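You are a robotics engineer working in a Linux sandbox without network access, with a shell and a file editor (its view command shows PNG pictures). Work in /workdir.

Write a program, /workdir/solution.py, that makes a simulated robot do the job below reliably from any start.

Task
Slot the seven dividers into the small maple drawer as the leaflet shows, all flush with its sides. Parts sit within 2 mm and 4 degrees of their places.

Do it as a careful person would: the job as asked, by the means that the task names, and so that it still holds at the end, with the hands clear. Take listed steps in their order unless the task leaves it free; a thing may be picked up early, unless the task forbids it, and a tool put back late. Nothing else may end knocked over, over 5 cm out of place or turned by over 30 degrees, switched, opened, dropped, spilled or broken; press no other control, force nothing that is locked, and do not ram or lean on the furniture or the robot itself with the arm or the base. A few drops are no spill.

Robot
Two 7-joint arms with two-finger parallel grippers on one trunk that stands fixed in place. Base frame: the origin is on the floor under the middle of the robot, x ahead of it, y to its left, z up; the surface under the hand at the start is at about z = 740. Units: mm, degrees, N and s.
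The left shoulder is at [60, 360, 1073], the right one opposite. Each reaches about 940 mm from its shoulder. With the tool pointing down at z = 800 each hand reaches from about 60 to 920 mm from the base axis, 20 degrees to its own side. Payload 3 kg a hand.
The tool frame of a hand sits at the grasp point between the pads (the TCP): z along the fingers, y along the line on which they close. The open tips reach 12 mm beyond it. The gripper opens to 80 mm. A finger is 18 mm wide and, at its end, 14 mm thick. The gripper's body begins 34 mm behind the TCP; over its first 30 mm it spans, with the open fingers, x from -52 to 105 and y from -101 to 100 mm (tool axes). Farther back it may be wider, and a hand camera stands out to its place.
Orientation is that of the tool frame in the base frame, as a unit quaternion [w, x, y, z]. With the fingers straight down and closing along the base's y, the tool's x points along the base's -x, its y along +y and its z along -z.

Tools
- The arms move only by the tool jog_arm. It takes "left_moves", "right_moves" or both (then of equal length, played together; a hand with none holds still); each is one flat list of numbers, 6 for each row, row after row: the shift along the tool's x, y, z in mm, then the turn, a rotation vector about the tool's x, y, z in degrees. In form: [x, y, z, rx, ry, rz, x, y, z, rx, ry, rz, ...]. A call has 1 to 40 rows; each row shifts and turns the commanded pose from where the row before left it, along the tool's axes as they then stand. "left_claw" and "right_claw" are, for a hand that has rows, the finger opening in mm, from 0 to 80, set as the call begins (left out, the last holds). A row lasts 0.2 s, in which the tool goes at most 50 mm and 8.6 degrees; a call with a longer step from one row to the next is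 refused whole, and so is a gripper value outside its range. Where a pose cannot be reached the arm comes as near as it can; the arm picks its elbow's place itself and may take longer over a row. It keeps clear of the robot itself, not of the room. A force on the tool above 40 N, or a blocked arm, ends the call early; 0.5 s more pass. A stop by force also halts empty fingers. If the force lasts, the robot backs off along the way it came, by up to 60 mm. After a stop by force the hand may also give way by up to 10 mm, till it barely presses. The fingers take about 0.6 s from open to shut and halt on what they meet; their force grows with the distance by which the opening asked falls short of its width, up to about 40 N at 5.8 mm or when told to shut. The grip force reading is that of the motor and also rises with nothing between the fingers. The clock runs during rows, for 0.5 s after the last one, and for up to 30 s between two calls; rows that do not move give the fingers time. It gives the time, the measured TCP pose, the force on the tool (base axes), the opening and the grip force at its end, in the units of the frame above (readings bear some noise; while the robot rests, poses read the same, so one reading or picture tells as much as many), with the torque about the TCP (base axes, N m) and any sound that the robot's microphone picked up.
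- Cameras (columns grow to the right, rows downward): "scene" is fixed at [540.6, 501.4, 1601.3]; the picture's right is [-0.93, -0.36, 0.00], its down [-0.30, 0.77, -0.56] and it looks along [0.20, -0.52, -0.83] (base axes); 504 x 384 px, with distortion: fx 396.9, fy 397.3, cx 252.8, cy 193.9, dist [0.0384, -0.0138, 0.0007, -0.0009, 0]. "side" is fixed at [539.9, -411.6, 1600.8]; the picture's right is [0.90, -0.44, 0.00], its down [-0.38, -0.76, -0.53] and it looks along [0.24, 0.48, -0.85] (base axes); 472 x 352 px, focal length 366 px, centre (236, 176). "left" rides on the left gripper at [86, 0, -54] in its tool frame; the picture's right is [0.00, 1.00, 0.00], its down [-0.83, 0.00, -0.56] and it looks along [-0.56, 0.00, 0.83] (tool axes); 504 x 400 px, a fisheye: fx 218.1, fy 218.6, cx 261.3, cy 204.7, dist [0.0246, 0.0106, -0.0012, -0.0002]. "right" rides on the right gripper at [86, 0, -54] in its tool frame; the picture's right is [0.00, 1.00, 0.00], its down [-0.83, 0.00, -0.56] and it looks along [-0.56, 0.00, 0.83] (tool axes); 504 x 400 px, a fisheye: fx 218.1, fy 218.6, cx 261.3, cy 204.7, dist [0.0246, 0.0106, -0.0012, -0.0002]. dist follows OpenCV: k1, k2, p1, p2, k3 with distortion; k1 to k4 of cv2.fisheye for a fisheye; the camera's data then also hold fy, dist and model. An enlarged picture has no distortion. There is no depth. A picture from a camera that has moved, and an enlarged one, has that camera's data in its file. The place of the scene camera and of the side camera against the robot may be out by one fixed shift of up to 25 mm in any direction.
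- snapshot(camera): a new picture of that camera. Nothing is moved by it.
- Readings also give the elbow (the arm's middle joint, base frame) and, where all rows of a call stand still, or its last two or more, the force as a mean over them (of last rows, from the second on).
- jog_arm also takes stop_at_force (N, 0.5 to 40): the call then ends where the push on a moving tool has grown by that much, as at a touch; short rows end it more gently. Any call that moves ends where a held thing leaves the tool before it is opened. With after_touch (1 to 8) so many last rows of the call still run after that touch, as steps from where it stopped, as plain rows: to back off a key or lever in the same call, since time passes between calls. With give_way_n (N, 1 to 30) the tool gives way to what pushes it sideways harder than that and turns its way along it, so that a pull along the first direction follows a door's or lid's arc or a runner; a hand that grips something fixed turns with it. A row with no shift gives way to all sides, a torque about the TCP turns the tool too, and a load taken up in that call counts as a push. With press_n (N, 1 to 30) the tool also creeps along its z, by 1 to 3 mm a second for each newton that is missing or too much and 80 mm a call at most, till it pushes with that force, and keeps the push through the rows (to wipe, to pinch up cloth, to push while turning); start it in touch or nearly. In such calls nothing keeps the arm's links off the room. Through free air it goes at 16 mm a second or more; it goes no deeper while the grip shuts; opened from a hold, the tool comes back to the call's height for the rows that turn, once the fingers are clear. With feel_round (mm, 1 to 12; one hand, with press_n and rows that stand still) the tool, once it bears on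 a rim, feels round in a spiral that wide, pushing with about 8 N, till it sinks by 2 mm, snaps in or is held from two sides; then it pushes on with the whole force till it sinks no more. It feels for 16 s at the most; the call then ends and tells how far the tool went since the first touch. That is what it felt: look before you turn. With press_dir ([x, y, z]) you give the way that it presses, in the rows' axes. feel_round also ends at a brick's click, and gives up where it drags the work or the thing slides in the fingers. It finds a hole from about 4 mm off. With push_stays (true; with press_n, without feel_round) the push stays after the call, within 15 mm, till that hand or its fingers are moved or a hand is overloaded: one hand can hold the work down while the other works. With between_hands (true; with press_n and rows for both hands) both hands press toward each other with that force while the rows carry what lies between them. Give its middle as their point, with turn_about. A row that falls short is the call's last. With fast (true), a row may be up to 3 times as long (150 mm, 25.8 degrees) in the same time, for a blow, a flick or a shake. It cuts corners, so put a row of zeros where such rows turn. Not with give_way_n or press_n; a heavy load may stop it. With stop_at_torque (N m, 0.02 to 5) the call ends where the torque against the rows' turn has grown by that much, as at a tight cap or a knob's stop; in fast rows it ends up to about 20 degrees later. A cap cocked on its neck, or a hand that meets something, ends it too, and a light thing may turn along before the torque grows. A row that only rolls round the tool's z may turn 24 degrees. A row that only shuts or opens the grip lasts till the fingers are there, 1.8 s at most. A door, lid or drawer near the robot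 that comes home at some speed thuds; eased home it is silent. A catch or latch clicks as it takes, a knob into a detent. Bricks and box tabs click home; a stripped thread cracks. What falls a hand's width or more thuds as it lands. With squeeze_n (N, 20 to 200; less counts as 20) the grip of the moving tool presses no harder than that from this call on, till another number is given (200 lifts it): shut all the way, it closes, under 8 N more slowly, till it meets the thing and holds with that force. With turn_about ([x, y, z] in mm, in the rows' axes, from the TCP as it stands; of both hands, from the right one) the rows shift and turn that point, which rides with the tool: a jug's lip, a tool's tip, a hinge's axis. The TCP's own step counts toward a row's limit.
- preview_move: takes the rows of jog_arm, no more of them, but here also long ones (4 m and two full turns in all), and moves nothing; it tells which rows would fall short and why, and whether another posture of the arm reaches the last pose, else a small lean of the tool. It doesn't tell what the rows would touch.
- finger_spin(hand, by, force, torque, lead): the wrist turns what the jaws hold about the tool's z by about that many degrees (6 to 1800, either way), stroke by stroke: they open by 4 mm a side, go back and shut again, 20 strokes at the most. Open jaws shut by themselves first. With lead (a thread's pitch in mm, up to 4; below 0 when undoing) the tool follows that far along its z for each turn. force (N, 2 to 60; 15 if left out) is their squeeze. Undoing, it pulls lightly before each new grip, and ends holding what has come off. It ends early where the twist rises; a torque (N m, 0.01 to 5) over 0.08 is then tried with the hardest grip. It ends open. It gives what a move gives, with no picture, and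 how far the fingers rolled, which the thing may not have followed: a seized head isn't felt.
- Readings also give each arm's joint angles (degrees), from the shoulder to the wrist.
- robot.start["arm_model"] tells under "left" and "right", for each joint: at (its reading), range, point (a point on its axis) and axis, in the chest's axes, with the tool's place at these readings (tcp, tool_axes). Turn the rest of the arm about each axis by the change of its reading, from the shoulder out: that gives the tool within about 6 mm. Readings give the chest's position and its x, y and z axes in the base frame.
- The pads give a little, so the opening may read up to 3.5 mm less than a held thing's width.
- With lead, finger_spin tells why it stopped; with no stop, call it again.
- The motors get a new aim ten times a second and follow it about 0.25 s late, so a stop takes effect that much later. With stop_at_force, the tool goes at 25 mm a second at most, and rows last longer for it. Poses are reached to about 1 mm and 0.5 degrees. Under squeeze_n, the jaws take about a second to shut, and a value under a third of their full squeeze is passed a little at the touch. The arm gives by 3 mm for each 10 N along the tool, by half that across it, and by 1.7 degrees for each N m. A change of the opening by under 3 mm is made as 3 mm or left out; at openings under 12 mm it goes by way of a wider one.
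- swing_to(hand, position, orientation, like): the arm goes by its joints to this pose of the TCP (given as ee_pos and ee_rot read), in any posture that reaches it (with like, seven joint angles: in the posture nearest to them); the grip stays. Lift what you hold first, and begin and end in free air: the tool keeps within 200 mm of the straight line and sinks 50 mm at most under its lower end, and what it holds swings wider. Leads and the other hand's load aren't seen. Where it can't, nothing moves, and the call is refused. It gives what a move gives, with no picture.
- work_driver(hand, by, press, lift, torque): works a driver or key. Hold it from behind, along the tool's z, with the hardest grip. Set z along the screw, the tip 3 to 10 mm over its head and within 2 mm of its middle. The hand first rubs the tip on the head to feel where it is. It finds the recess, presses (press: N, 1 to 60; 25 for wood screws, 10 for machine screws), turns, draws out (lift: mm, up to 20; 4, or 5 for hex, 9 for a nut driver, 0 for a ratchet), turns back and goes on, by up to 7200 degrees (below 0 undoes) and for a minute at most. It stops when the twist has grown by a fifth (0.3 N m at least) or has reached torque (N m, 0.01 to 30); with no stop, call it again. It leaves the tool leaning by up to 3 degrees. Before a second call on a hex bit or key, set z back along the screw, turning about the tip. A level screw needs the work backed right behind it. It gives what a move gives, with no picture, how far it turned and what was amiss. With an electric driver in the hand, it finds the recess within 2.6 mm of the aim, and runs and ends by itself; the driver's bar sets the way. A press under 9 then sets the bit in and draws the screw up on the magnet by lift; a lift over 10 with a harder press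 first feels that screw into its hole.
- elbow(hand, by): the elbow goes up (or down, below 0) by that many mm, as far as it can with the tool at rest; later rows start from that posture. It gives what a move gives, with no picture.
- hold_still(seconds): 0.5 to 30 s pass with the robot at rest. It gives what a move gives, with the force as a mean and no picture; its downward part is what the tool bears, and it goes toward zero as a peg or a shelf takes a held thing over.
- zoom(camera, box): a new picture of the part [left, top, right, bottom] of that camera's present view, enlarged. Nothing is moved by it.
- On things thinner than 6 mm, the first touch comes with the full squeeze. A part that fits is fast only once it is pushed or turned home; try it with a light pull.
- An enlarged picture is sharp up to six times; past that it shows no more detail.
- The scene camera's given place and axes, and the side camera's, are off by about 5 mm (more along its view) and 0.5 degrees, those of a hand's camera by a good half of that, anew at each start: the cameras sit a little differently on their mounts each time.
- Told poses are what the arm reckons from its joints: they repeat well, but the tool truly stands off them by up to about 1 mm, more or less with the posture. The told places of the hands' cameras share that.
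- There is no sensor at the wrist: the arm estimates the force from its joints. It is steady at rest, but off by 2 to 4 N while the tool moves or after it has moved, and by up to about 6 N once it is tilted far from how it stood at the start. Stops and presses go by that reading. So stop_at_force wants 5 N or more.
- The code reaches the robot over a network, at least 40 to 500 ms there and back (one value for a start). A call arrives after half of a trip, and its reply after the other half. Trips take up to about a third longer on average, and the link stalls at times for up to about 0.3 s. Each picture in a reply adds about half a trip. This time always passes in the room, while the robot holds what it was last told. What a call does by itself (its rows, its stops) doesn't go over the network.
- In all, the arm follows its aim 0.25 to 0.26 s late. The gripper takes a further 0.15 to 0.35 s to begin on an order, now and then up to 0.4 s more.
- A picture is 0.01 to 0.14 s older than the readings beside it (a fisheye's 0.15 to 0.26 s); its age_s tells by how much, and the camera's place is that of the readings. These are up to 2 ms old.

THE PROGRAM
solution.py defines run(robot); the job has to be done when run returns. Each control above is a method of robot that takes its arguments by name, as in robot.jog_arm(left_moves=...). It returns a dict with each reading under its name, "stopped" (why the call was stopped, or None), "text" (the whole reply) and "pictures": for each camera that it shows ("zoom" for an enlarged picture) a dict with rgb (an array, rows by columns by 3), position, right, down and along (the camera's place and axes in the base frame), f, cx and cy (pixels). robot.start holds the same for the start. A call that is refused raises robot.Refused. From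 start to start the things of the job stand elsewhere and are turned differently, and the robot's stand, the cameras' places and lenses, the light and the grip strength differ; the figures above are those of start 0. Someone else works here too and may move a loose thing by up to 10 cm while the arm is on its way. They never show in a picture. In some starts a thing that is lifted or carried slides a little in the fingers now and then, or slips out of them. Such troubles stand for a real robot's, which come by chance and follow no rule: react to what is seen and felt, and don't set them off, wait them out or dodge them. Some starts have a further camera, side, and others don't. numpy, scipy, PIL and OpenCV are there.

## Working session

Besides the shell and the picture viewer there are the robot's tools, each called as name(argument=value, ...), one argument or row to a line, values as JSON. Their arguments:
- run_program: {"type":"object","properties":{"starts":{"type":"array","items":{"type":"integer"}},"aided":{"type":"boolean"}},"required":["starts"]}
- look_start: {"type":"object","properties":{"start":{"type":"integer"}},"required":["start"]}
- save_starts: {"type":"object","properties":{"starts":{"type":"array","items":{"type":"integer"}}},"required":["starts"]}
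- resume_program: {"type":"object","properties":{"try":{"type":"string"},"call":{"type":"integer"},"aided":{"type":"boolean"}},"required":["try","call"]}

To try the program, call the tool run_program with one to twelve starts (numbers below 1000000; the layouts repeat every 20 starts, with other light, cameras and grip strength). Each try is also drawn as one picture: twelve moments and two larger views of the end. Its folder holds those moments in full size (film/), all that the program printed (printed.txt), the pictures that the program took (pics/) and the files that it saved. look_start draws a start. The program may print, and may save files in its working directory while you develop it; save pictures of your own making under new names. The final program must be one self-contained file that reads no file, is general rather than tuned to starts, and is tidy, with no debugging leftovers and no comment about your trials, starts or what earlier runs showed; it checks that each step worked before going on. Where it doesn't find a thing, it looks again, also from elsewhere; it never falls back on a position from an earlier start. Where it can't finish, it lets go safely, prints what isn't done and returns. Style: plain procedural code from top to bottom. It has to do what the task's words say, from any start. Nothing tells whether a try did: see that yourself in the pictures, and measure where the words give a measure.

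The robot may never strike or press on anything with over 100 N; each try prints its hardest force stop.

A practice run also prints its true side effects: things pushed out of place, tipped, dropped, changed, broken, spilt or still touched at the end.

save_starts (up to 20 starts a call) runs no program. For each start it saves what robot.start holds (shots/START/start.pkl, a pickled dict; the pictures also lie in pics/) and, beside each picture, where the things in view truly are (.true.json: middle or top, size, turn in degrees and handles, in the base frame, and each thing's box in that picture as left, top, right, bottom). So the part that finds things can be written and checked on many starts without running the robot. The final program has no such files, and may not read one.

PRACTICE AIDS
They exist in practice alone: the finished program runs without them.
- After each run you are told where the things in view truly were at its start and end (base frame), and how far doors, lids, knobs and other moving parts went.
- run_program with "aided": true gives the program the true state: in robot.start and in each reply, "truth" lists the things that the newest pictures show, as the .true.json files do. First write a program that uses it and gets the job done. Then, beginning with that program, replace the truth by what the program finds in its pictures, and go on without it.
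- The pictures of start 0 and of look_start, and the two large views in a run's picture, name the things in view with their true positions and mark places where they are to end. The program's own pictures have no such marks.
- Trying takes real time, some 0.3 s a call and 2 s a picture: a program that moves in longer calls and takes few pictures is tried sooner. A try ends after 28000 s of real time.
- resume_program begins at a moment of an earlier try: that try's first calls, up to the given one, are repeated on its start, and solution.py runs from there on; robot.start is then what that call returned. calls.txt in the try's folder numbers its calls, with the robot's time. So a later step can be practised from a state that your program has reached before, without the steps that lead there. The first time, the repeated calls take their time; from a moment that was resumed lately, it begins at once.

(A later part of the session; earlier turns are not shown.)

View /workdir/tmp/m0.png

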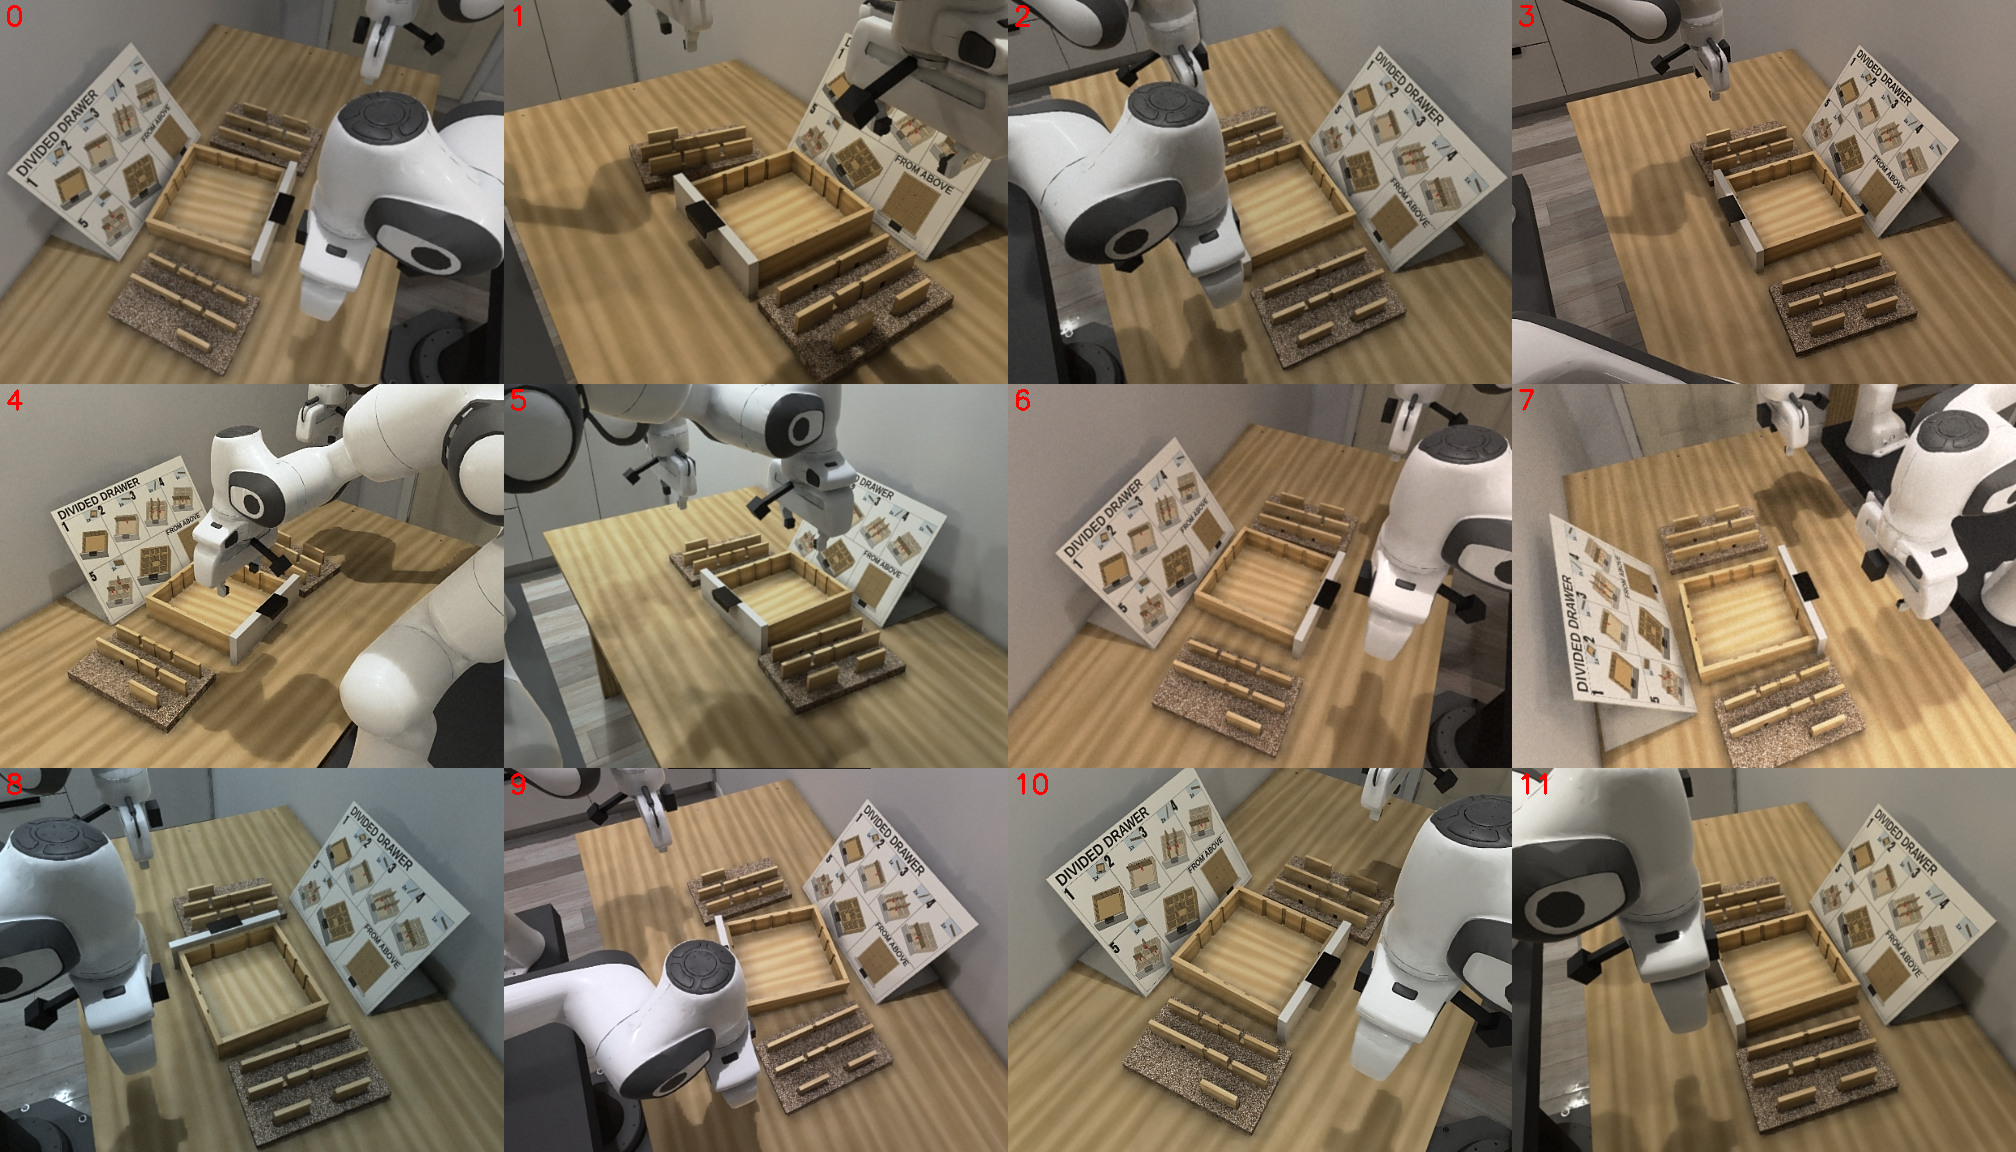

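View /workdir/tmp/m1.png

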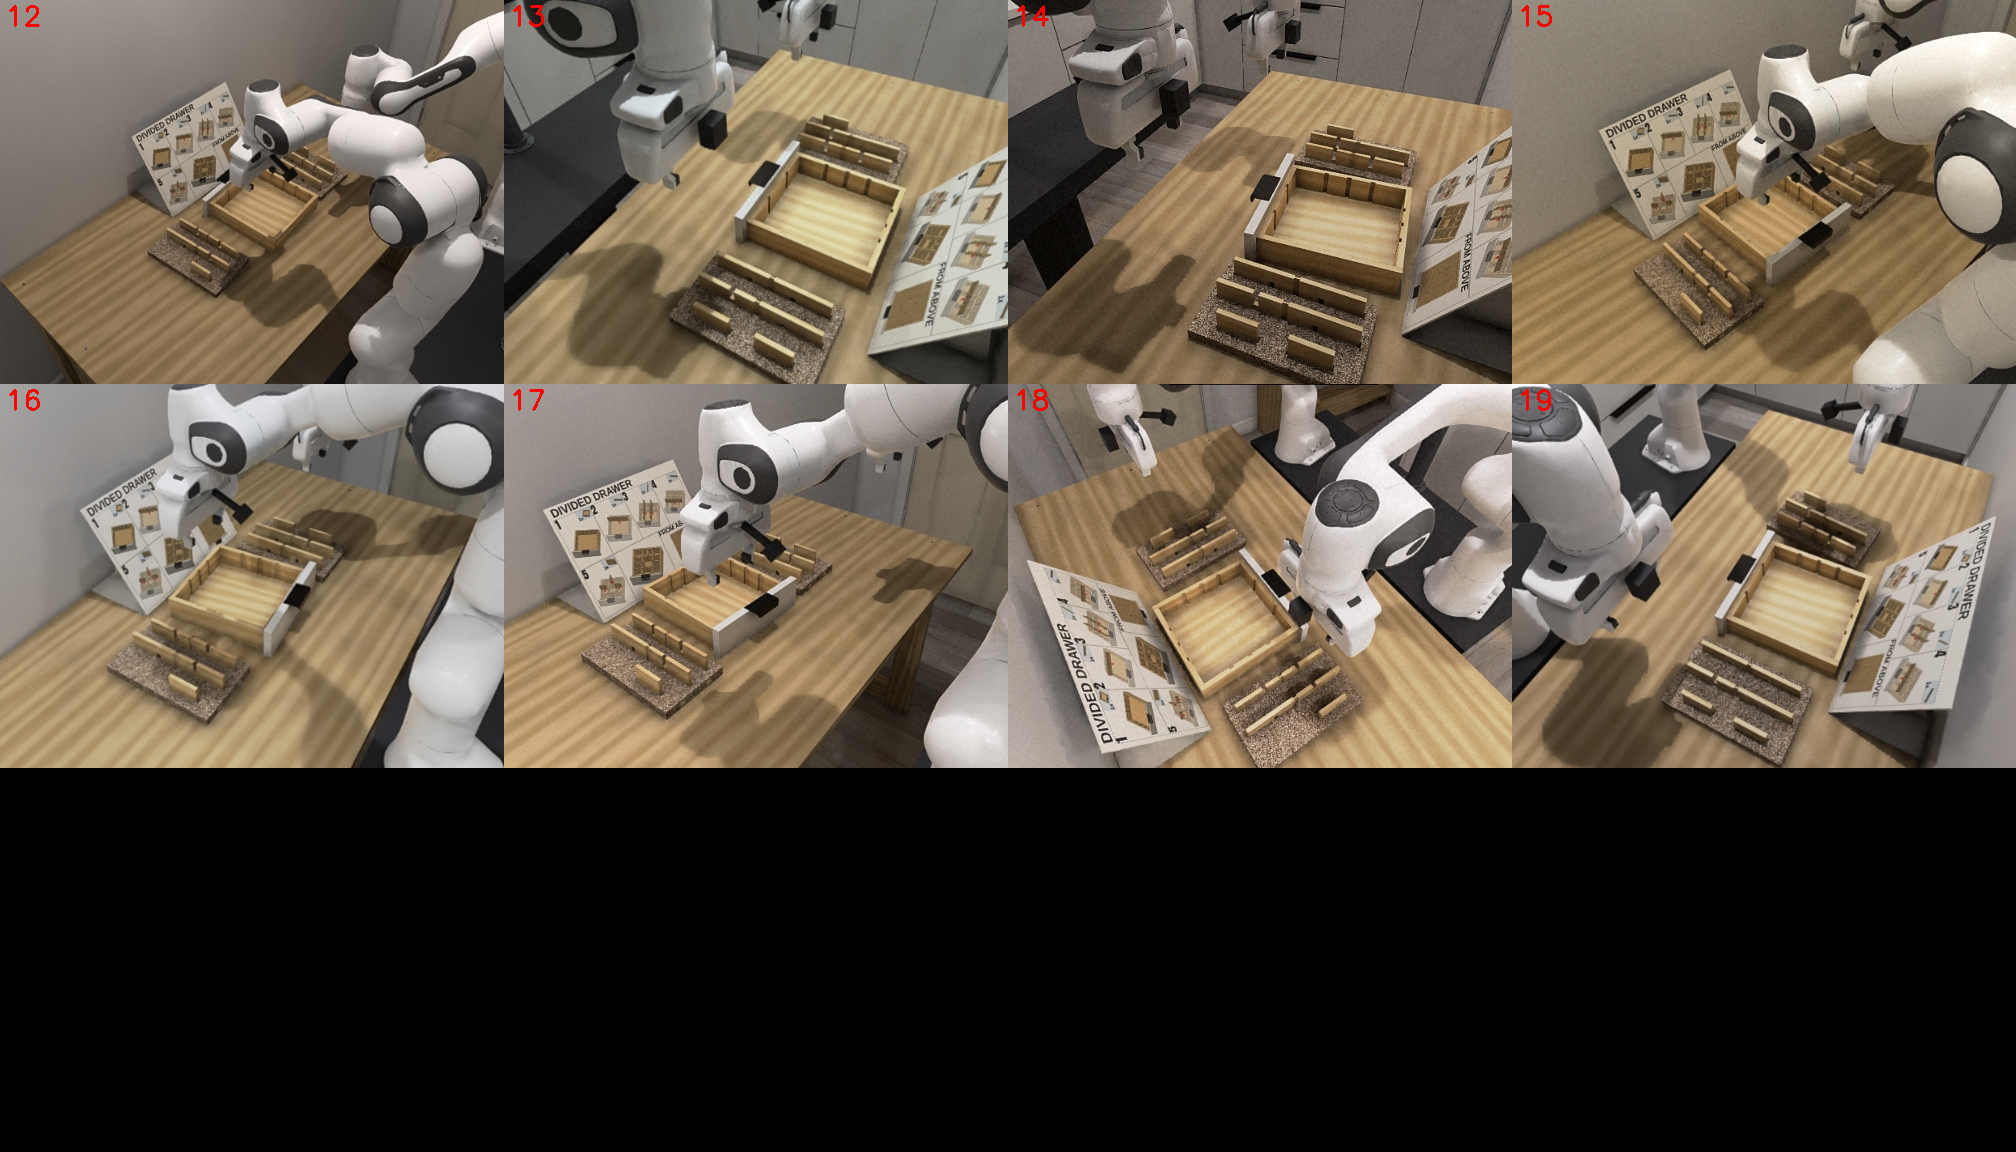

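```bash
cd /workdir; cat > lib0.py <<'EOF'
import numpy as np, cv2, pickle, json
from scipy.spatial.transform import Rotation as Rot
def quat_R(q): return Rot.from_quat([q[1],q[2],q[3],q[0]]).as_matrix()
def down(yaw):
    return Rot.from_euler('z',yaw,degrees=True).as_matrix()@np.diag([-1.,1,-1])
S={}
def upd(r):
    for h in ('left','right'):
        S[h]=(np.array(r[h+'_ee_pos'],float),quat_R(r[h+'_ee_rot']))
    S['r']=r
    return r
def rows_to(p0,R0,p1,R1,step=40,ang=8):
    rv=Rot.from_matrix(R0.T@R1).as_rotvec(degrees=True)
    n=max(1,int(np.ceil(max(np.linalg.norm(p1-p0)/step,np.linalg.norm(rv)/ang))))
    d=Rot.from_rotvec(rv/n,degrees=True).as_matrix(); R=R0; out=[]
    for i in range(n):
        out+=list(R.T@(p1-p0)/n)+list(rv/n); R=R@d
    return [float(x) for x in out]
def go(robot,h,p,R,**kw):
    rows=rows_to(*S[h],np.array(p,float),R)+[0.]*12
    r=upd(robot.jog_arm(**{h+'_moves':rows},**kw))
    print(h,'->',np.round(p,1),r[h+'_ee_pos'],r['stopped'],r[h+'_joint angles'],list(r['pictures']))
    return r
N=[0]
def keep(name,p):
    pickle.dump(p,open(f'{name}.pkl','wb')); cv2.imwrite(f'x_{name}.png',p['rgb'][:,:,::-1])
EOF
cat lib0.py > solution.py; cat >> solution.py <<'EOF'
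def run(robot):
    upd(robot.start)
    print([a for a in dir(robot) if not a.startswith('_')])
    print(robot.start['truth'])
    r=go(robot,'left',[700,107,1000],down(0)@Rot.from_euler('y',-55,degrees=True).as_matrix()) if False else None
    # leaflet, start 16: centre 873,107,873
    Rl=Rot.from_euler('y',-20,degrees=True).as_matrix()@down(0)
    r=go(robot,'right',[560,-300,1050],down(0))
    r=go(robot,'left',[660,107,1000],Rl)
    print(r['text'])
    r=robot.snapshot(camera='left'); keep('leaf',r['pictures']['left']); print(r['text'])
    for i,b in enumerate([[130,60,390,280],[130,80,260,180],[200,80,330,180],[260,80,390,180],[130,160,260,260],[200,160,330,260],[260,160,390,260]]):
        r=robot.zoom(camera='left',box=b); keep(f'leafz{i}',r['pictures']['zoom'])
        print(r['text'],{k:(v if k!='rgb' else v.shape) for k,v in r['pictures']['zoom'].items()})
    r=go(robot,'left',[560,146,950],down(0))
    r=robot.snapshot(camera='left'); keep('dr',r['pictures']['left'])
    r=robot.zoom(camera='left',box=[130,60,390,280]); keep('drz',r['pictures']['zoom'])
EOF
```

```text
(no output)
```

run_program(
  starts=[16],
  aided=true,
)

```text
start 16: the program ran to its end; ended at 7 s after 13 calls; force stops 0; side effects: none; picture: runs/002_start16/film.png
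truly, at the start (base frame, mm): small maple drawer middle [583.0, 146.0, 782.0], turned -84.0 degrees; cross divider middle [595.0, 360.0, 773.0], turned 0.0 degrees; long divider middle [595.0, 415.0, 773.0], turned 0.0 degrees; long divider middle [592.0, -111.0, 773.0], turned 0.0 degrees; cross divider middle [591.0, -56.0, 773.0], turned 0.0 degrees; short divider middle [535.0, 470.0, 773.0], turned 0.0 degrees; short divider middle [532.0, -166.0, 773.0], turned 0.0 degrees; short divider middle [652.0, -165.0, 773.0], turned 0.0 degrees; right divider board middle [592.0, -111.0, 751.0], turned -90.0 degrees; left divider board middle [595.0, 415.0, 751.0], turned -90.0 degrees; drawer leaflet middle [873.0, 107.0, 873.0], turned -89.0 degrees
truly, at the end (base frame, mm): small maple drawer middle [583.0, 146.0, 782.0], turned -84.0 degrees; cross divider middle [595.0, 360.0, 773.0], turned 0.0 degrees; long divider middle [595.0, 415.0, 773.0], turned 0.0 degrees; long divider middle [592.0, -111.0, 773.0], turned 0.0 degrees; cross divider middle [591.0, -56.0, 773.0], turned 0.0 degrees; short divider middle [535.0, 470.0, 773.0], turned 0.0 degrees; short divider middle [532.0, -166.0, 773.0], turned 0.0 degrees; short divider middle [652.0, -165.0, 773.0], turned 0.0 degrees; right divider board middle [592.0, -111.0, 751.0], turned -90.0 degrees; drawer leaflet middle [873.0, 107.0, 873.0], turned -89.0 degrees; left divider board middle [595.0, 415.0, 751.0], turned -90.0 degrees
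 57.1, 7.0]
right_elbow: [108.0, -354.9, 1395.9]
left joints allow a turn about the tool's z of: [270.0, -90.0]
chest position: [0.2, -0.1, 1072.9]
chest axes: [[1.0, -0.0001, 0.0], [0.0001, 1.0, 0.0001], [0.0, -0.0001, 1.0]]
taken
1.46 times; it has an f, cx and cy of its own {'position': array([ 559.9,  107.8, 1022. ]), 'right': array([ 0.0033,  1.    , -0.0017]), 'down': array([ 5.849e-01, -5.000e-04,  8.111e-01]), 'along': array([ 0.8111, -0.0036, -0.5849]), 'f': 317.9, 'cx': 255.1, 'cy': 327.8, 'age_s': 0.176, 'rgb': (504, 504, 3)}
3.04 times; it has an f, cx and cy of its own {'position': array([ 559.9,  107.8, 1022. ]), 'right': array([ 0.0034,  1.    , -0.0017]), 'down': array([ 5.848e-01, -6.000e-04,  8.112e-01]), 'along': array([ 0.8111, -0.0037, -0.5848]), 'f': 662.4, 'cx': 507.6, 'cy': 529.9, 'age_s': 0.172, 'rgb': (504, 504, 3)}
3.38 times; it has an f, cx and cy of its own {'position': array([ 559.9,  107.8, 1022. ]), 'right': array([ 0.0034,  1.    , -0.0017]), 'down': array([ 5.848e-01, -6.000e-04,  8.112e-01]), 'along': array([ 0.8112, -0.0036, -0.5848]), 'f': 736.4, 'cx': 236.7, 'cy': 535.5, 'age_s': 0.192, 'rgb': (504, 504, 3)}
3.06 times; it has an f, cx and cy of its own {'position': array([ 559.9,  107.8, 1022. ]), 'right': array([ 0.0034,  1.    , -0.0017]), 'down': array([ 5.848e-01, -6.000e-04,  8.112e-01]), 'along': array([ 0.8112, -0.0036, -0.5848]), 'f': 668.4, 'cx': 4.4, 'cy': 531.1, 'age_s': 0.189, 'rgb': (504, 504, 3)}
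3.36 times; it has an f, cx and cy of its own {'position': array([ 559.9,  107.8, 1022.1]), 'right': array([ 0.0034,  1.    , -0.0017]), 'down': array([ 5.848e-01, -6.000e-04,  8.112e-01]), 'along': array([ 0.8112, -0.0037, -0.5848]), 'f': 732.1, 'cx': 508.0, 'cy': 230.7, 'age_s': 0.185, 'rgb': (504, 504, 3)}
3.69 times; it has an f, cx and cy of its own {'position': array([ 559.9,  107.7, 1022.1]), 'right': array([ 0.0034,  1.    , -0.0017]), 'down': array([ 5.848e-01, -7.000e-04,  8.112e-01]), 'along': array([ 0.8112, -0.0037, -0.5848]), 'f': 804.8, 'cx': 236.7, 'cy': 230.7, 'age_s': 0.192, 'rgb': (504, 504, 3)}
3.38 times; it has an f, cx and cy of its own {'position': array([ 559.9,  107.8, 1022.1]), 'right': array([ 0.0033,  1.    , -0.0017]), 'down': array([ 5.848e-01, -6.000e-04,  8.112e-01]), 'along': array([ 0.8112, -0.0036, -0.5848]), 'f': 738.2, 'cx': 4.5, 'cy': 230.6, 'age_s': 0.188, 'rgb': (504, 504, 3)}
left -> [560 146 950] [559.7, 145.8, 950.1] None [11.5, 8.6, 11.8, 127.1, -2.4, 44.5, 25.0] []
```

```bash
cd /workdir; ls -R runs | head -80; head -c 5000 runs/002_start16/printed.txt; cat runs/002_start16/calls.txt
```

```text
runs:
002_start16

runs/002_start16:
calls.txt
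dr.pkl
drz.pkl
film
film.png
leaf.pkl
leafz0.pkl
leafz1.pkl
leafz2.pkl
leafz3.pkl
leafz4.pkl
leafz5.pkl
leafz6.pkl
pics
printed.txt
solution.py
x_dr.png
x_drz.png
x_leaf.png
x_leafz0.png
x_leafz1.png
x_leafz2.png
x_leafz3.png
x_leafz4.png
x_leafz5.png
x_leafz6.png

runs/002_start16/film:
00_0s.png
01_0s.png
02_0s.png
03_7s.png
04_7s.png
05_7s.png
06_7s.png
07_7s.png
08_7s.png
09_7s.png
10_7s.png
11_7s.png

runs/002_start16/pics:
000_left.json
000_left.png
000_right.json
000_right.png
000_scene.json
000_scene.png
000_side.json
000_side.png
003_left.json
003_left.png
004_zoom.json
004_zoom.png
005_zoom.json
005_zoom.png
006_zoom.json
006_zoom.png
007_zoom.json
007_zoom.png
008_zoom.json
008_zoom.png
009_zoom.json
009_zoom.png
010_zoom.json
010_zoom.png
013_left.json
013_left.png
014_zoom.json
014_zoom.png
['Refused', 'start']
[{'name': 'small maple drawer', 'centre': [583.0, 146.0, 782.0], 'size': [280.0, 307.0, 84.0], 'yaw': -84.0, 'tilt': 0, 'foot_top_z': [740.0, 824.0]}, {'name': 'cross divider', 'centre': [595.0, 360.0, 773.0], 'size': [235.0, 9.0, 55.0], 'yaw': 0.0, 'tilt': 0, 'foot_top_z': [746.0, 801.0]}, {'name': 'long divider', 'centre': [595.0, 415.0, 773.0], 'size': [247.0, 9.0, 55.0], 'yaw': 0.0, 'tilt': 0, 'foot_top_z': [746.0, 801.0]}, {'name': 'long divider', 'centre': [592.0, -111.0, 773.0], 'size': [247.0, 9.0, 55.0], 'yaw': 0.0, 'tilt': 0, 'foot_top_z': [746.0, 801.0]}, {'name': 'cross divider', 'centre': [591.0, -56.0, 773.0], 'size': [235.0, 9.0, 55.0], 'yaw': 0.0, 'tilt': 180, 'foot_top_z': [746.0, 801.0]}, {'name': 'short divider', 'centre': [535.0, 470.0, 773.0], 'size': [70.0, 9.0, 55.0], 'yaw': 0.0, 'tilt': 0, 'foot_top_z': [746.0, 801.0]}, {'name': 'short divider', 'centre': [532.0, -166.0, 773.0], 'size': [70.0, 9.0, 55.0], 'yaw': 0.0, 'tilt': 0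, 'foot_top_z': [746.0, 801.0]}, {'name': 'short divider', 'centre': [652.0, -165.0, 773.0], 'size': [70.0, 9.0, 55.0], 'yaw': 0.0, 'tilt': 0, 'foot_top_z': [746.0, 801.0]}, {'name': 'right divider board', 'centre': [592.0, -111.0, 751.0], 'size': [165.0, 275.0, 22.0], 'yaw': -90.0, 'tilt': 0, 'foot_top_z': [740.0, 762.0]}, {'name': 'left divider board', 'centre': [595.0, 415.0, 751.0], 'size': [165.0, 275.0, 22.0], 'yaw': -90.0, 'tilt': 0, 'foot_top_z': [740.0, 762.0]}, {'name': 'drawer leaflet', 'centre': [873.0, 107.0, 873.0], 'size': [420.0, 193.0, 265.0], 'yaw': -89.0, 'tilt': 0, 'foot_top_z': [740.0, 1005.0]}]
right -> [ 560 -300 1050] [559.7, -300.3, 1050.1] None [7.9, -6.2, -1.0, 129.0, -0.1, 57.2, 6.9] []
left -> [ 660  107 1000] [660.2, 107.2, 999.7] None [15.7, 14.7, 8.1, 116.1, -18.4, 32.1, 37.2] []
t: 4.0
left_ee_pos: [660.2, 107.2, 999.7]
left_ee_rot: [0.173, 0.002, 0.985, -0.001]
left_contact_force: [1.2, -0.3, -2.2]
left_mean force: [1.42, -0.52, -1.1]
left_ft_torque: [-0.19, 0.15, 0.05]
left_grip_width: 79.9
left_grip_force: 0.1
left_joint angles: [15.7, 14.7, 8.1, 116.1, -18.4, 32.1, 37.2]
left_elbow: [210.0, 305.9, 1358.2]
right_ee_pos: [559.7, -300.1, 1050.1]
right_ee_rot: [0.0, 0.0, 1.0, 0.0]
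right_contact_force: [-0.1, 2.7, 0.2]
right_mean force: [-0.25, 2.93, 0.48]
right_ft_torque: [-0.24, 0.21, -0.06]
right_grip_width: 79.9
right_grip_force: 0.0
right_joint angles: [7.9, -6.2, -1.0, 129.0, -0.1, 57.1, 7.0]
right_elbow: [108.0, -354.9, 1395.9]
left joints allow a turn about the tool's z of: [270.0, -90.0]
chest position: [0.2, -0.1, 1072.9]
chest axes: [[1.0, -0.0001, 0.0], [0.0001, 1.0, 0.0001], [0.0, -0.0001, 1.0]]
taken
1.46 times; it has an f, cx and cy of its own {'position': array([ 559.9,  107.8, 1022. ]), 'right': array([ 0.0033,  1.    , -0.0017]), 'down': array([ 5.849e-01, -5.000e-04,  8.111e-01]), 'along': array([ 0.8111, -0.0036, -0.5849]), 'f': 317.9, 'cx': 255.1, 'cy': 327.8, 'age_s': 0.176, 'rgb': (504, 504, 3)}
3.04 times; it has an f, cx and cy of its own {'position': array([ 559.9,  107.8, 1022. ]), 'right': array([ 0.0034,  1.    , -0.0017]), 'down': array([ 5.848e-01, -6.000e-04,  8.112e-01]), 'along': array([ 0.8111, -0.0037, -0.5848]), 'f': 662.4, 'cx': 507.6, 'cy': 529.9, 'age_s': 0.172, 'rgb': (504, 504, 3)}
3.38 times; it has an f, cx and cy of its own {'position': array([ 559.9,  107.8, 1022. ]), 'right': array([ 0.0034,  1.    , -0.0017]), 'down': array([ 5.848e-01, -6.000e-04,  8.112e-01]), 'along': array([ 0.8112, -0.0036, -0.5848]), 'f': 736.4, 'cx': 236.7, 'cy': 535.5, 'age_s': 0.192, 'rgb': (504, 504, 3)}
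3.06 times; it has an f, cx and cy of its own {'position': array([ 559.9,  107.8, 1022. ]), 'right': array([ 0.0034,  1.    , -0.0017]), 'down': array([ 5.848e-01, -6.000e-04,  8.112e-01]), 'along': array([ 0.8112, -0.0036, -0.5848]), 'f': 668.4, 'cx': 4.4, 'cy': 531.1, 'age_s': 0.189, 'rgb': (504, 504, 3)}
3.36 times; it has an f, cx and cy of its own {'position': array([ 559.9,  107.8, 1022.1]), 'right': array([ 0.0034,  1.    , -0.0017]), 'down': array([ 5.848e-01, -6.000e-04,  8.112e-01]), 'along': array([ 0.8112, -0.0037, -0.5848]), 'f': 732.1, 'cx': 508.0, 'cy': 230.7, 'age_s': 0.185, 'rgb': (504, 504, 3)}
3.69 times; it has an f, cx and cy of its own {'position': array([ 559.9,  107.7, 1022.1]), 'right': array([ 0.0034,  1.    , -0.0017]), 'down': array([ 5.848e-01, -7.000e-04,  8.112e-01]), 'along': array([ 0.8112, -0.0037, -0.5848]), 'f': 804.8, 'cx': 236.7, 'cy': 230.7, 'age_s': 0.192, 'rgb': (504, 504, 3)}
3.38 times; it has an f, cx and cy of its own {'position': array([ 559.9,  107.8, 1022.1]), 'right': array([ 0.0033,  1.    , -0.0017]), 'down': array([ 5.848e-01, -6.000e-04,  8.112e-01]), 'along': array([ 0.8112, -0.0036, -0.5848]), 'f': 738.2, 'cx': 4.5, 'cy': 230.6, 'age_s': 0.188, 'rgb': (504, 504, 3)}
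left -> [560 146 950] [559.7, 145.8, 950.1] None [11.5, 8.6, 11.8, 127.1, -2.4, 44.5, 25.0] []
1 1.8 s jog_arm
2 4.0 s jog_arm
3 4.0 s snapshot
4 4.2 s zoom
5 4.3 s zoom
6 4.4 s zoom
7 4.5 s zoom
8 4.7 s zoom
9 4.8 s zoom
10 4.9 s zoom
11 6.6 s jog_arm
12 6.6 s snapshot
13 6.8 s zoom
```

View /workdir/runs/002_start16/film.png

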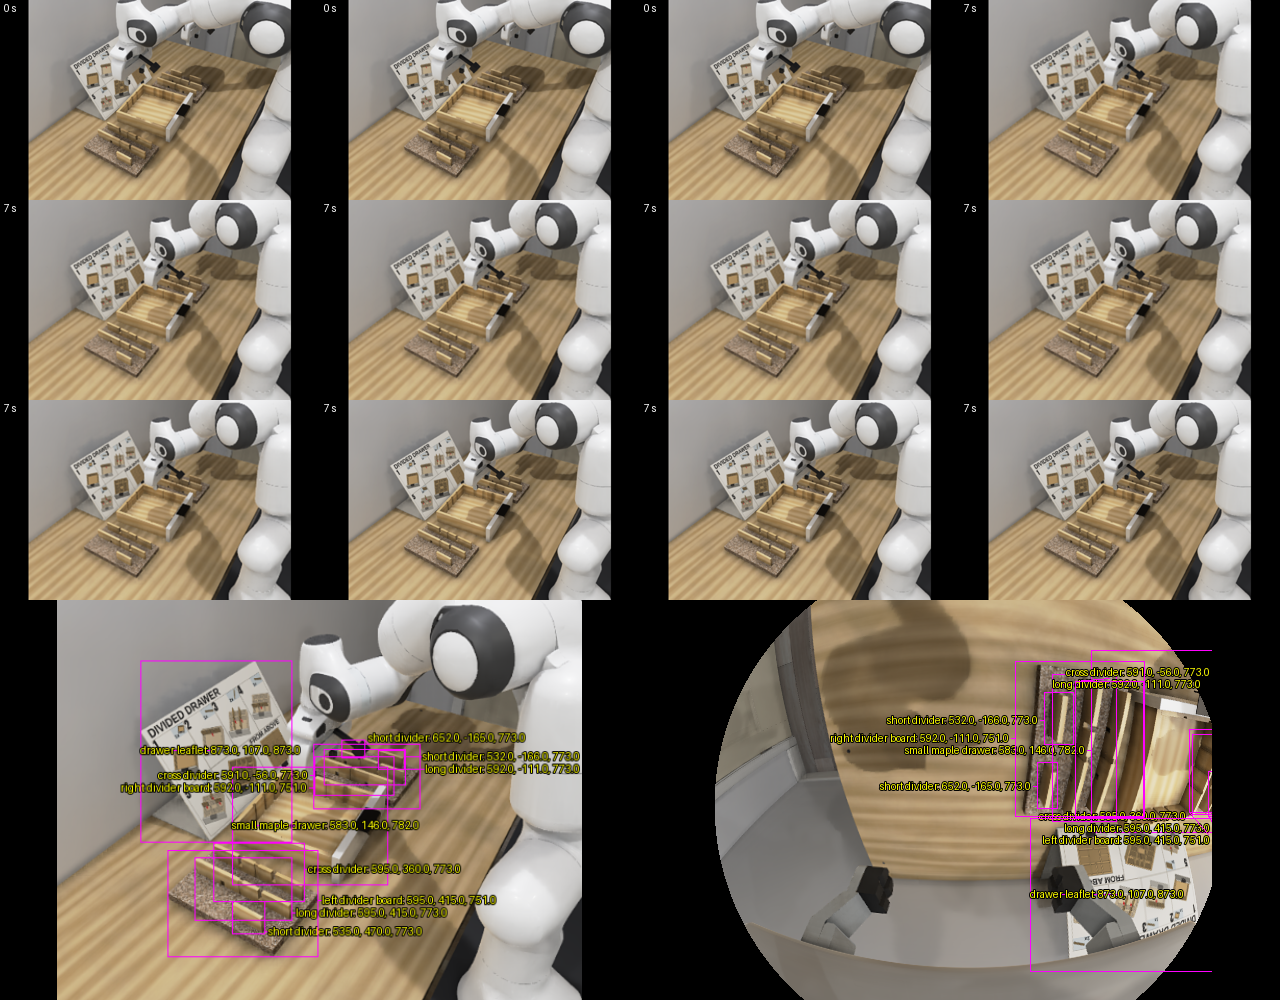

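```bash
cd /workdir; cat > mont.py <<'EOF'
import sys,cv2,numpy as np
out=sys.argv[1]; cols=int(sys.argv[2]); sc=float(sys.argv[3]); fs=sys.argv[4:]
ims=[]
for f in fs:
    rot=f.endswith('@'); f=f.rstrip('@')
    im=cv2.imread(f)
    if rot: im=im[::-1,::-1].copy()
    im=cv2.resize(im,None,fx=sc,fy=sc,interpolation=cv2.INTER_CUBIC if sc>=1 else cv2.INTER_AREA)
    cv2.putText(im,f.split('/')[-1][:-4],(4,14),0,0.45,(0,0,255),1); ims.append(im)
H=max(i.shape[0] for i in ims); W=max(i.shape[1] for i in ims)
ims=[np.pad(i,((0,H-i.shape[0]),(0,W-i.shape[1]),(0,0))) for i in ims]
while len(ims)%cols: ims.append(np.zeros_like(ims[0]))
cv2.imwrite(out,np.vstack([np.hstack(ims[r:r+cols]) for r in range(0,len(ims),cols)]))
EOF
d=runs/002_start16; python3 mont.py tmp/a.png 3 1 $d/x_leaf.png@ $d/x_leafz0.png@ $d/x_dr.png $d/x_leafz6.png@ $d/x_leafz5.png@ $d/x_leafz4.png@ $d/x_drz.png $d/x_leafz2.png@
```

```text
(no output)
```

View /workdir/tmp/a.png

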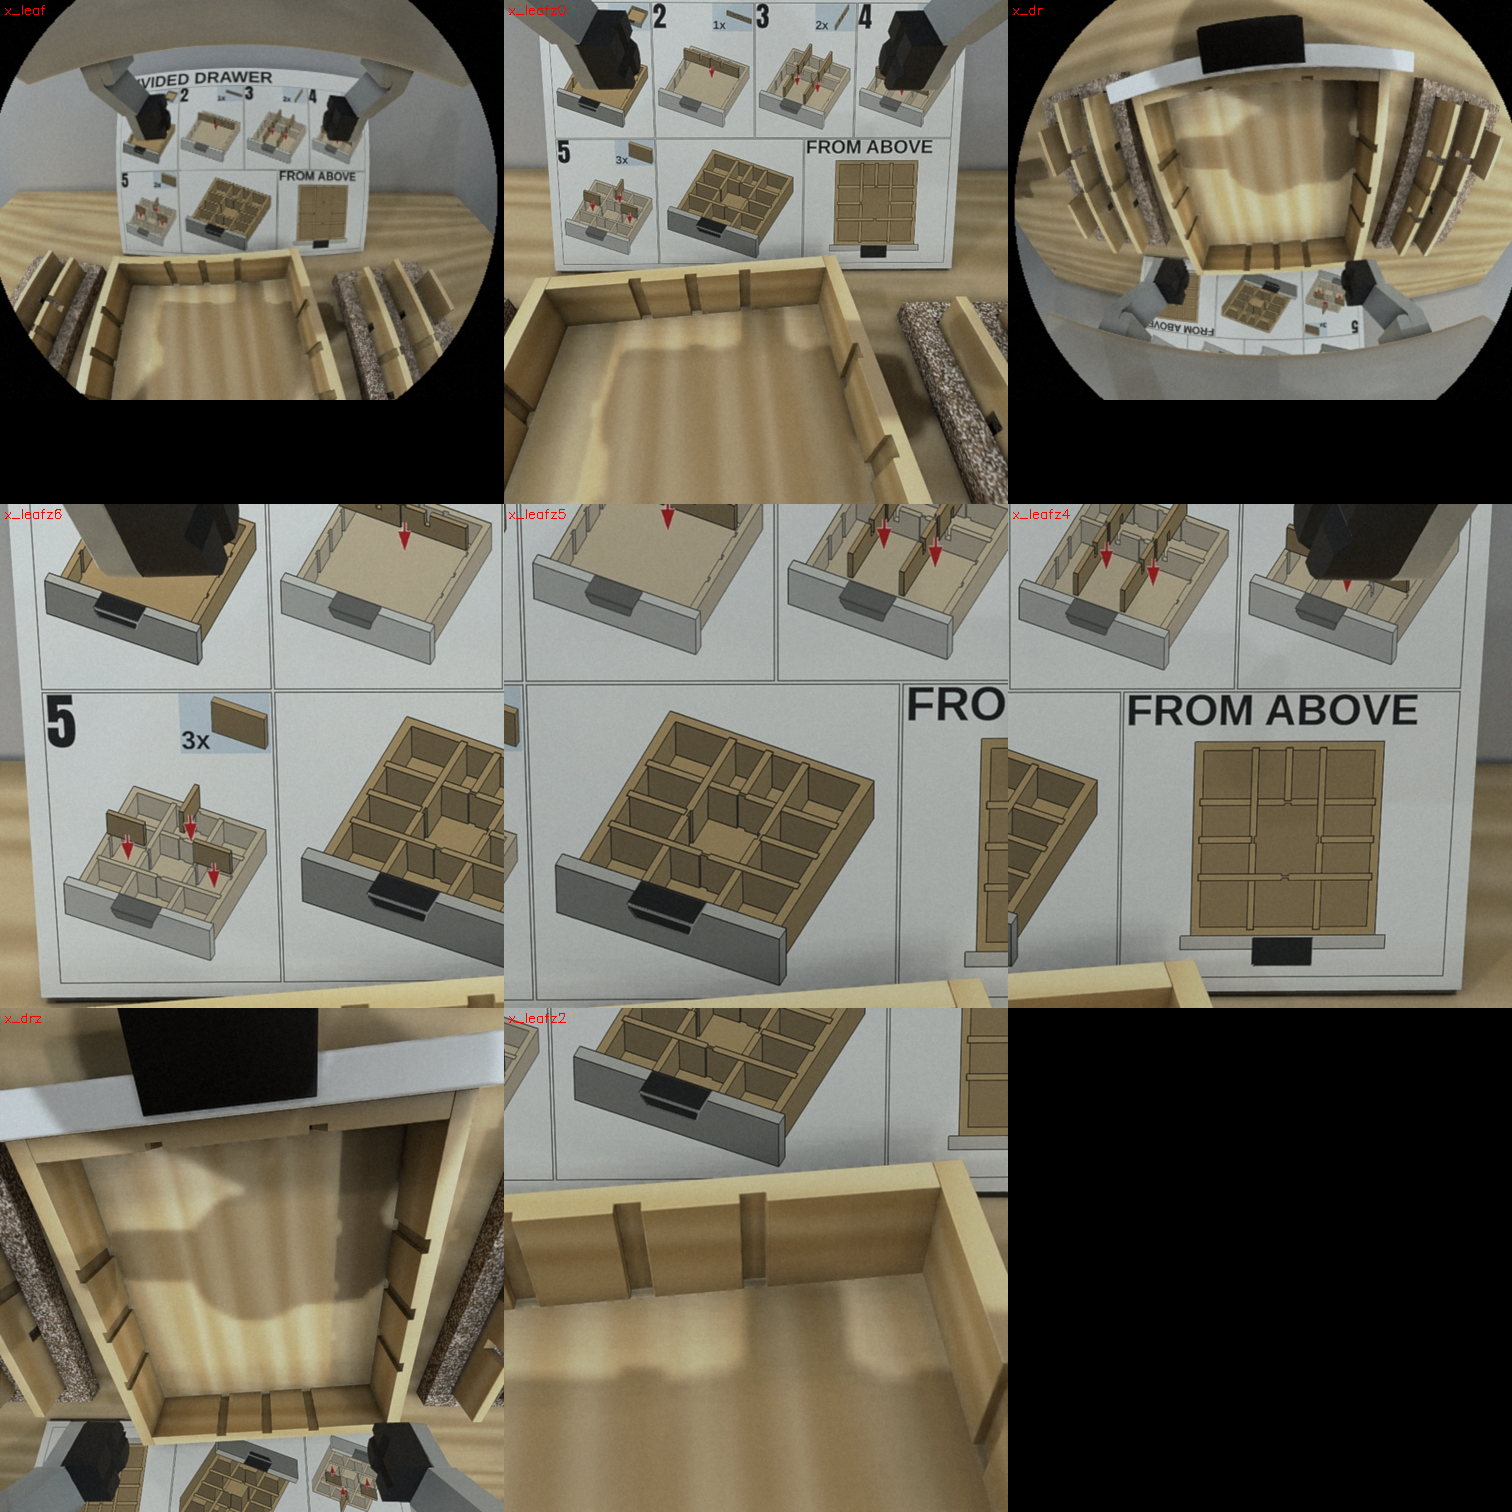

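```bash
cd /workdir; cat lib0.py > solution.py; cat >> solution.py <<'EOF'
def px(p,X):
    d=np.array(X,float)-p['position']; v=np.array([d@p['right'],d@p['down'],d@p['along']])
    r=np.hypot(v[0],v[1]); th=np.arctan2(r,v[2]); k=p['dist']
    td=th*(1+k[0]*th**2+k[1]*th**4+k[2]*th**6+k[3]*th**8)
    return np.array([p['cx']+p['f']*td*v[0]/r,p['cy']+p['fy']*td*v[1]/r])
def zoom_at(robot,h,p,X,half,name):
    u=px(p,X); b=[int(u[0]-half),int(u[1]-half),int(u[0]+half),int(u[1]+half)]
    try:
        r=robot.zoom(camera=h,box=b); keep(name,r['pictures']['zoom']); print(name,b,r['text'])
    except robot.Refused as e: print(name,b,e)
def snap(robot,h,name):
    p=robot.snapshot(camera=h)['pictures'][h]; keep(name,p); return p
def run(robot):
    upd(robot.start)
    Rl=Rot.from_euler('y',-42,degrees=True).as_matrix()@down(0)
    r=go(robot,'right',[560,-300,1050],down(0))
    r=go(robot,'left',[700,107,1020],Rl)
    p=snap(robot,'left','leaf')
    for i,y in enumerate([260,157,55,-47]):
        zoom_at(robot,'left',p,[885,y,915],42,f'leaf{i}')
    r=go(robot,'left',[600,107,1020],down(0))
    # left board seen from the drawer side and from outside
    r=go(robot,'left',[595,330,900],down(90))
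    p=snap(robot,'left','lb_in')
    for i,x in enumerate([520,595,670]): zoom_at(robot,'left',p,[x,385,790],55,f'lb_in{i}')
    r=go(robot,'left',[595,415,950],down(0))
    r=go(robot,'left',[595,490,900],down(-90))
    p=snap(robot,'left','lb_out')
    for i,x in enumerate([520,595,670]): zoom_at(robot,'left',p,[x,415,790],55,f'lb_out{i}')
    r=go(robot,'left',[560,415,1000],down(0))
    r=go(robot,'right',[595,-180,900],down(90))
    p=snap(robot,'right','rb_out')
    for i,x in enumerate([520,595,670]): zoom_at(robot,'right',p,[x,-111,790],55,f'rb_out{i}')
    r=go(robot,'right',[595,-111,950],down(0))
    r=go(robot,'right',[595,-30,900],down(-90))
    p=snap(robot,'right','rb_in')
    for i,x in enumerate([520,595,670]): zoom_at(robot,'right',p,[x,-80,790],55,f'rb_in{i}')
EOF
```

```text
(no output)
```

run_program(
  starts=[16],
  aided=true,
)

```text
start 16: the program ran to its end; ended at 33 s after 31 calls; force stops 0; side effects: none; picture: runs/003_start16/film.png
truly, at the start (base frame, mm): small maple drawer middle [583.0, 146.0, 782.0], turned -84.0 degrees; cross divider middle [595.0, 360.0, 773.0], turned 0.0 degrees; long divider middle [595.0, 415.0, 773.0], turned 0.0 degrees; long divider middle [592.0, -111.0, 773.0], turned 0.0 degrees; cross divider middle [591.0, -56.0, 773.0], turned 0.0 degrees; short divider middle [535.0, 470.0, 773.0], turned 0.0 degrees; short divider middle [532.0, -166.0, 773.0], turned 0.0 degrees; short divider middle [652.0, -165.0, 773.0], turned 0.0 degrees; right divider board middle [592.0, -111.0, 751.0], turned -90.0 degrees; left divider board middle [595.0, 415.0, 751.0], turned -90.0 degrees; drawer leaflet middle [873.0, 107.0, 873.0], turned -89.0 degrees
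truly, at the end (base frame, mm): small maple drawer middle [583.0, 146.0, 782.0], turned -84.0 degrees; cross divider middle [595.0, 360.0, 773.0], turned 0.0 degrees; long divider middle [595.0, 415.0, 773.0], turned 0.0 degrees; long divider middle [592.0, -111.0, 773.0], turned 0.0 degrees; cross divider middle [591.0, -56.0, 773.0], turned 0.0 degrees; short divider middle [535.0, 470.0, 773.0], turned 0.0 degrees; short divider middle [532.0, -166.0, 773.0], turned 0.0 degrees; short divider middle [652.0, -165.0, 773.0], turned 0.0 degrees; right divider board middle [592.0, -111.0, 751.0], turned -90.0 degrees; left divider board middle [595.0, 415.0, 751.0], turned -90.0 degrees; drawer leaflet middle [873.0, 107.0, 873.0], turned -89.0 degrees
right -> [ 560 -300 1050] [559.7, -300.3, 1050.1] None [7.9, -6.2, -1.0, 129.0, -0.1, 57.2, 6.9] []
left -> [ 700  107 1020] [699.7, 107.0, 1020.3] None [21.8, 16.7, -2.7, 115.4, -57.3, 14.4, 71.7] []
leaf0 [322, 151, 406, 235] 4.61 times; it has an f, cx and cy of its own
leaf1 [255, 150, 339, 234] 5.67 times; it has an f, cx and cy of its own
leaf2 [181, 150, 265, 234] 5.64 times; it has an f, cx and cy of its own
leaf3 [115, 151, 199, 235] 4.58 times; it has an f, cx and cy of its own
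left -> [ 600  107 1020] [600.2, 107.7, 1019.9] None [10.1, 11.4, 15.7, 112.2, -3.8, 56.8, 27.5] []
left -> [595 330 900] [595.2, 329.9, 900.0] None [4.2, 12.8, -1.0, 129.9, 0.5, 37.4, 92.7] []
lb_in0 [278, 172, 388, 282] 3.84 times; it has an f, cx and cy of its own
lb_in1 [205, 173, 315, 283] 4.31 times; it has an f, cx and cy of its own
lb_in2 [132, 173, 242, 283] 3.80 times; it has an f, cx and cy of its own
left -> [595 415 950] [594.2, 414.4, 950.3] None [-8.8, 7.4, 3.1, 128.6, -0.9, 43.8, -4.9] []
left -> [595 490 900] [595.3, 490.4, 900.5] None [-21.8, 15.0, 8.1, 126.8, -3.4, 38.7, -101.6] []
lb_out0 [138, 187, 248, 297] 3.80 times; it has an f, cx and cy of its own
lb_out1 [207, 188, 317, 298] 4.23 times; it has an f, cx and cy of its own
lb_out2 [276, 187, 386, 297] 3.79 times; it has an f, cx and cy of its own
left -> [ 560  415 1000] [559.7, 414.9, 999.6] None [-12.7, -2.6, 6.3, 133.0, 0.7, 49.4, -6.5] []
right -> [ 595 -180  900] [595.2, -180.4, 900.6] None [11.1, 16.7, 7.5, 124.1, -3.4, 39.2, -69.1] []
rb_out0 [277, 183, 387, 293] 3.80 times; it has an f, cx and cy of its own
rb_out1 [207, 184, 317, 294] 4.26 times; it has an f, cx and cy of its own
rb_out2 [136, 183, 246, 293] 3.80 times; it has an f, cx and cy of its own
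right -> [ 595 -111  950] [595.2, -111.3, 949.3] None [25.8, 15.5, -1.0, 117.1, 0.4, 47.6, 24.5] []
right -> [595 -30 900] [594.9, -29.5, 900.2] None [42.1, 26.2, -11.0, 109.4, 6.6, 45.0, 117.8] []
rb_in0 [131, 170, 241, 280] 3.80 times; it has an f, cx and cy of its own
rb_in1 [205, 171, 315, 281] 4.32 times; it has an f, cx and cy of its own
rb_in2 [280, 169, 390, 279] 3.83 times; it has an f, cx and cy of its own
```

```bash
cd /workdir; d=runs/003_start16; python3 mont.py tmp/a.png 4 1 $d/x_leaf0.png@ $d/x_leaf1.png@ $d/x_leaf2.png@ $d/x_leaf3.png@;  python3 mont.py tmp/b.png 4 1 $d/x_lb_in.png@ $d/x_lb_in[012].png $d/x_lb_out.png@ $d/x_lb_out[012].png  $d/x_rb_out.png@ $d/x_rb_out[012].png $d/x_rb_in.png@ $d/x_rb_in[012].png
```

```text
(no output)
```

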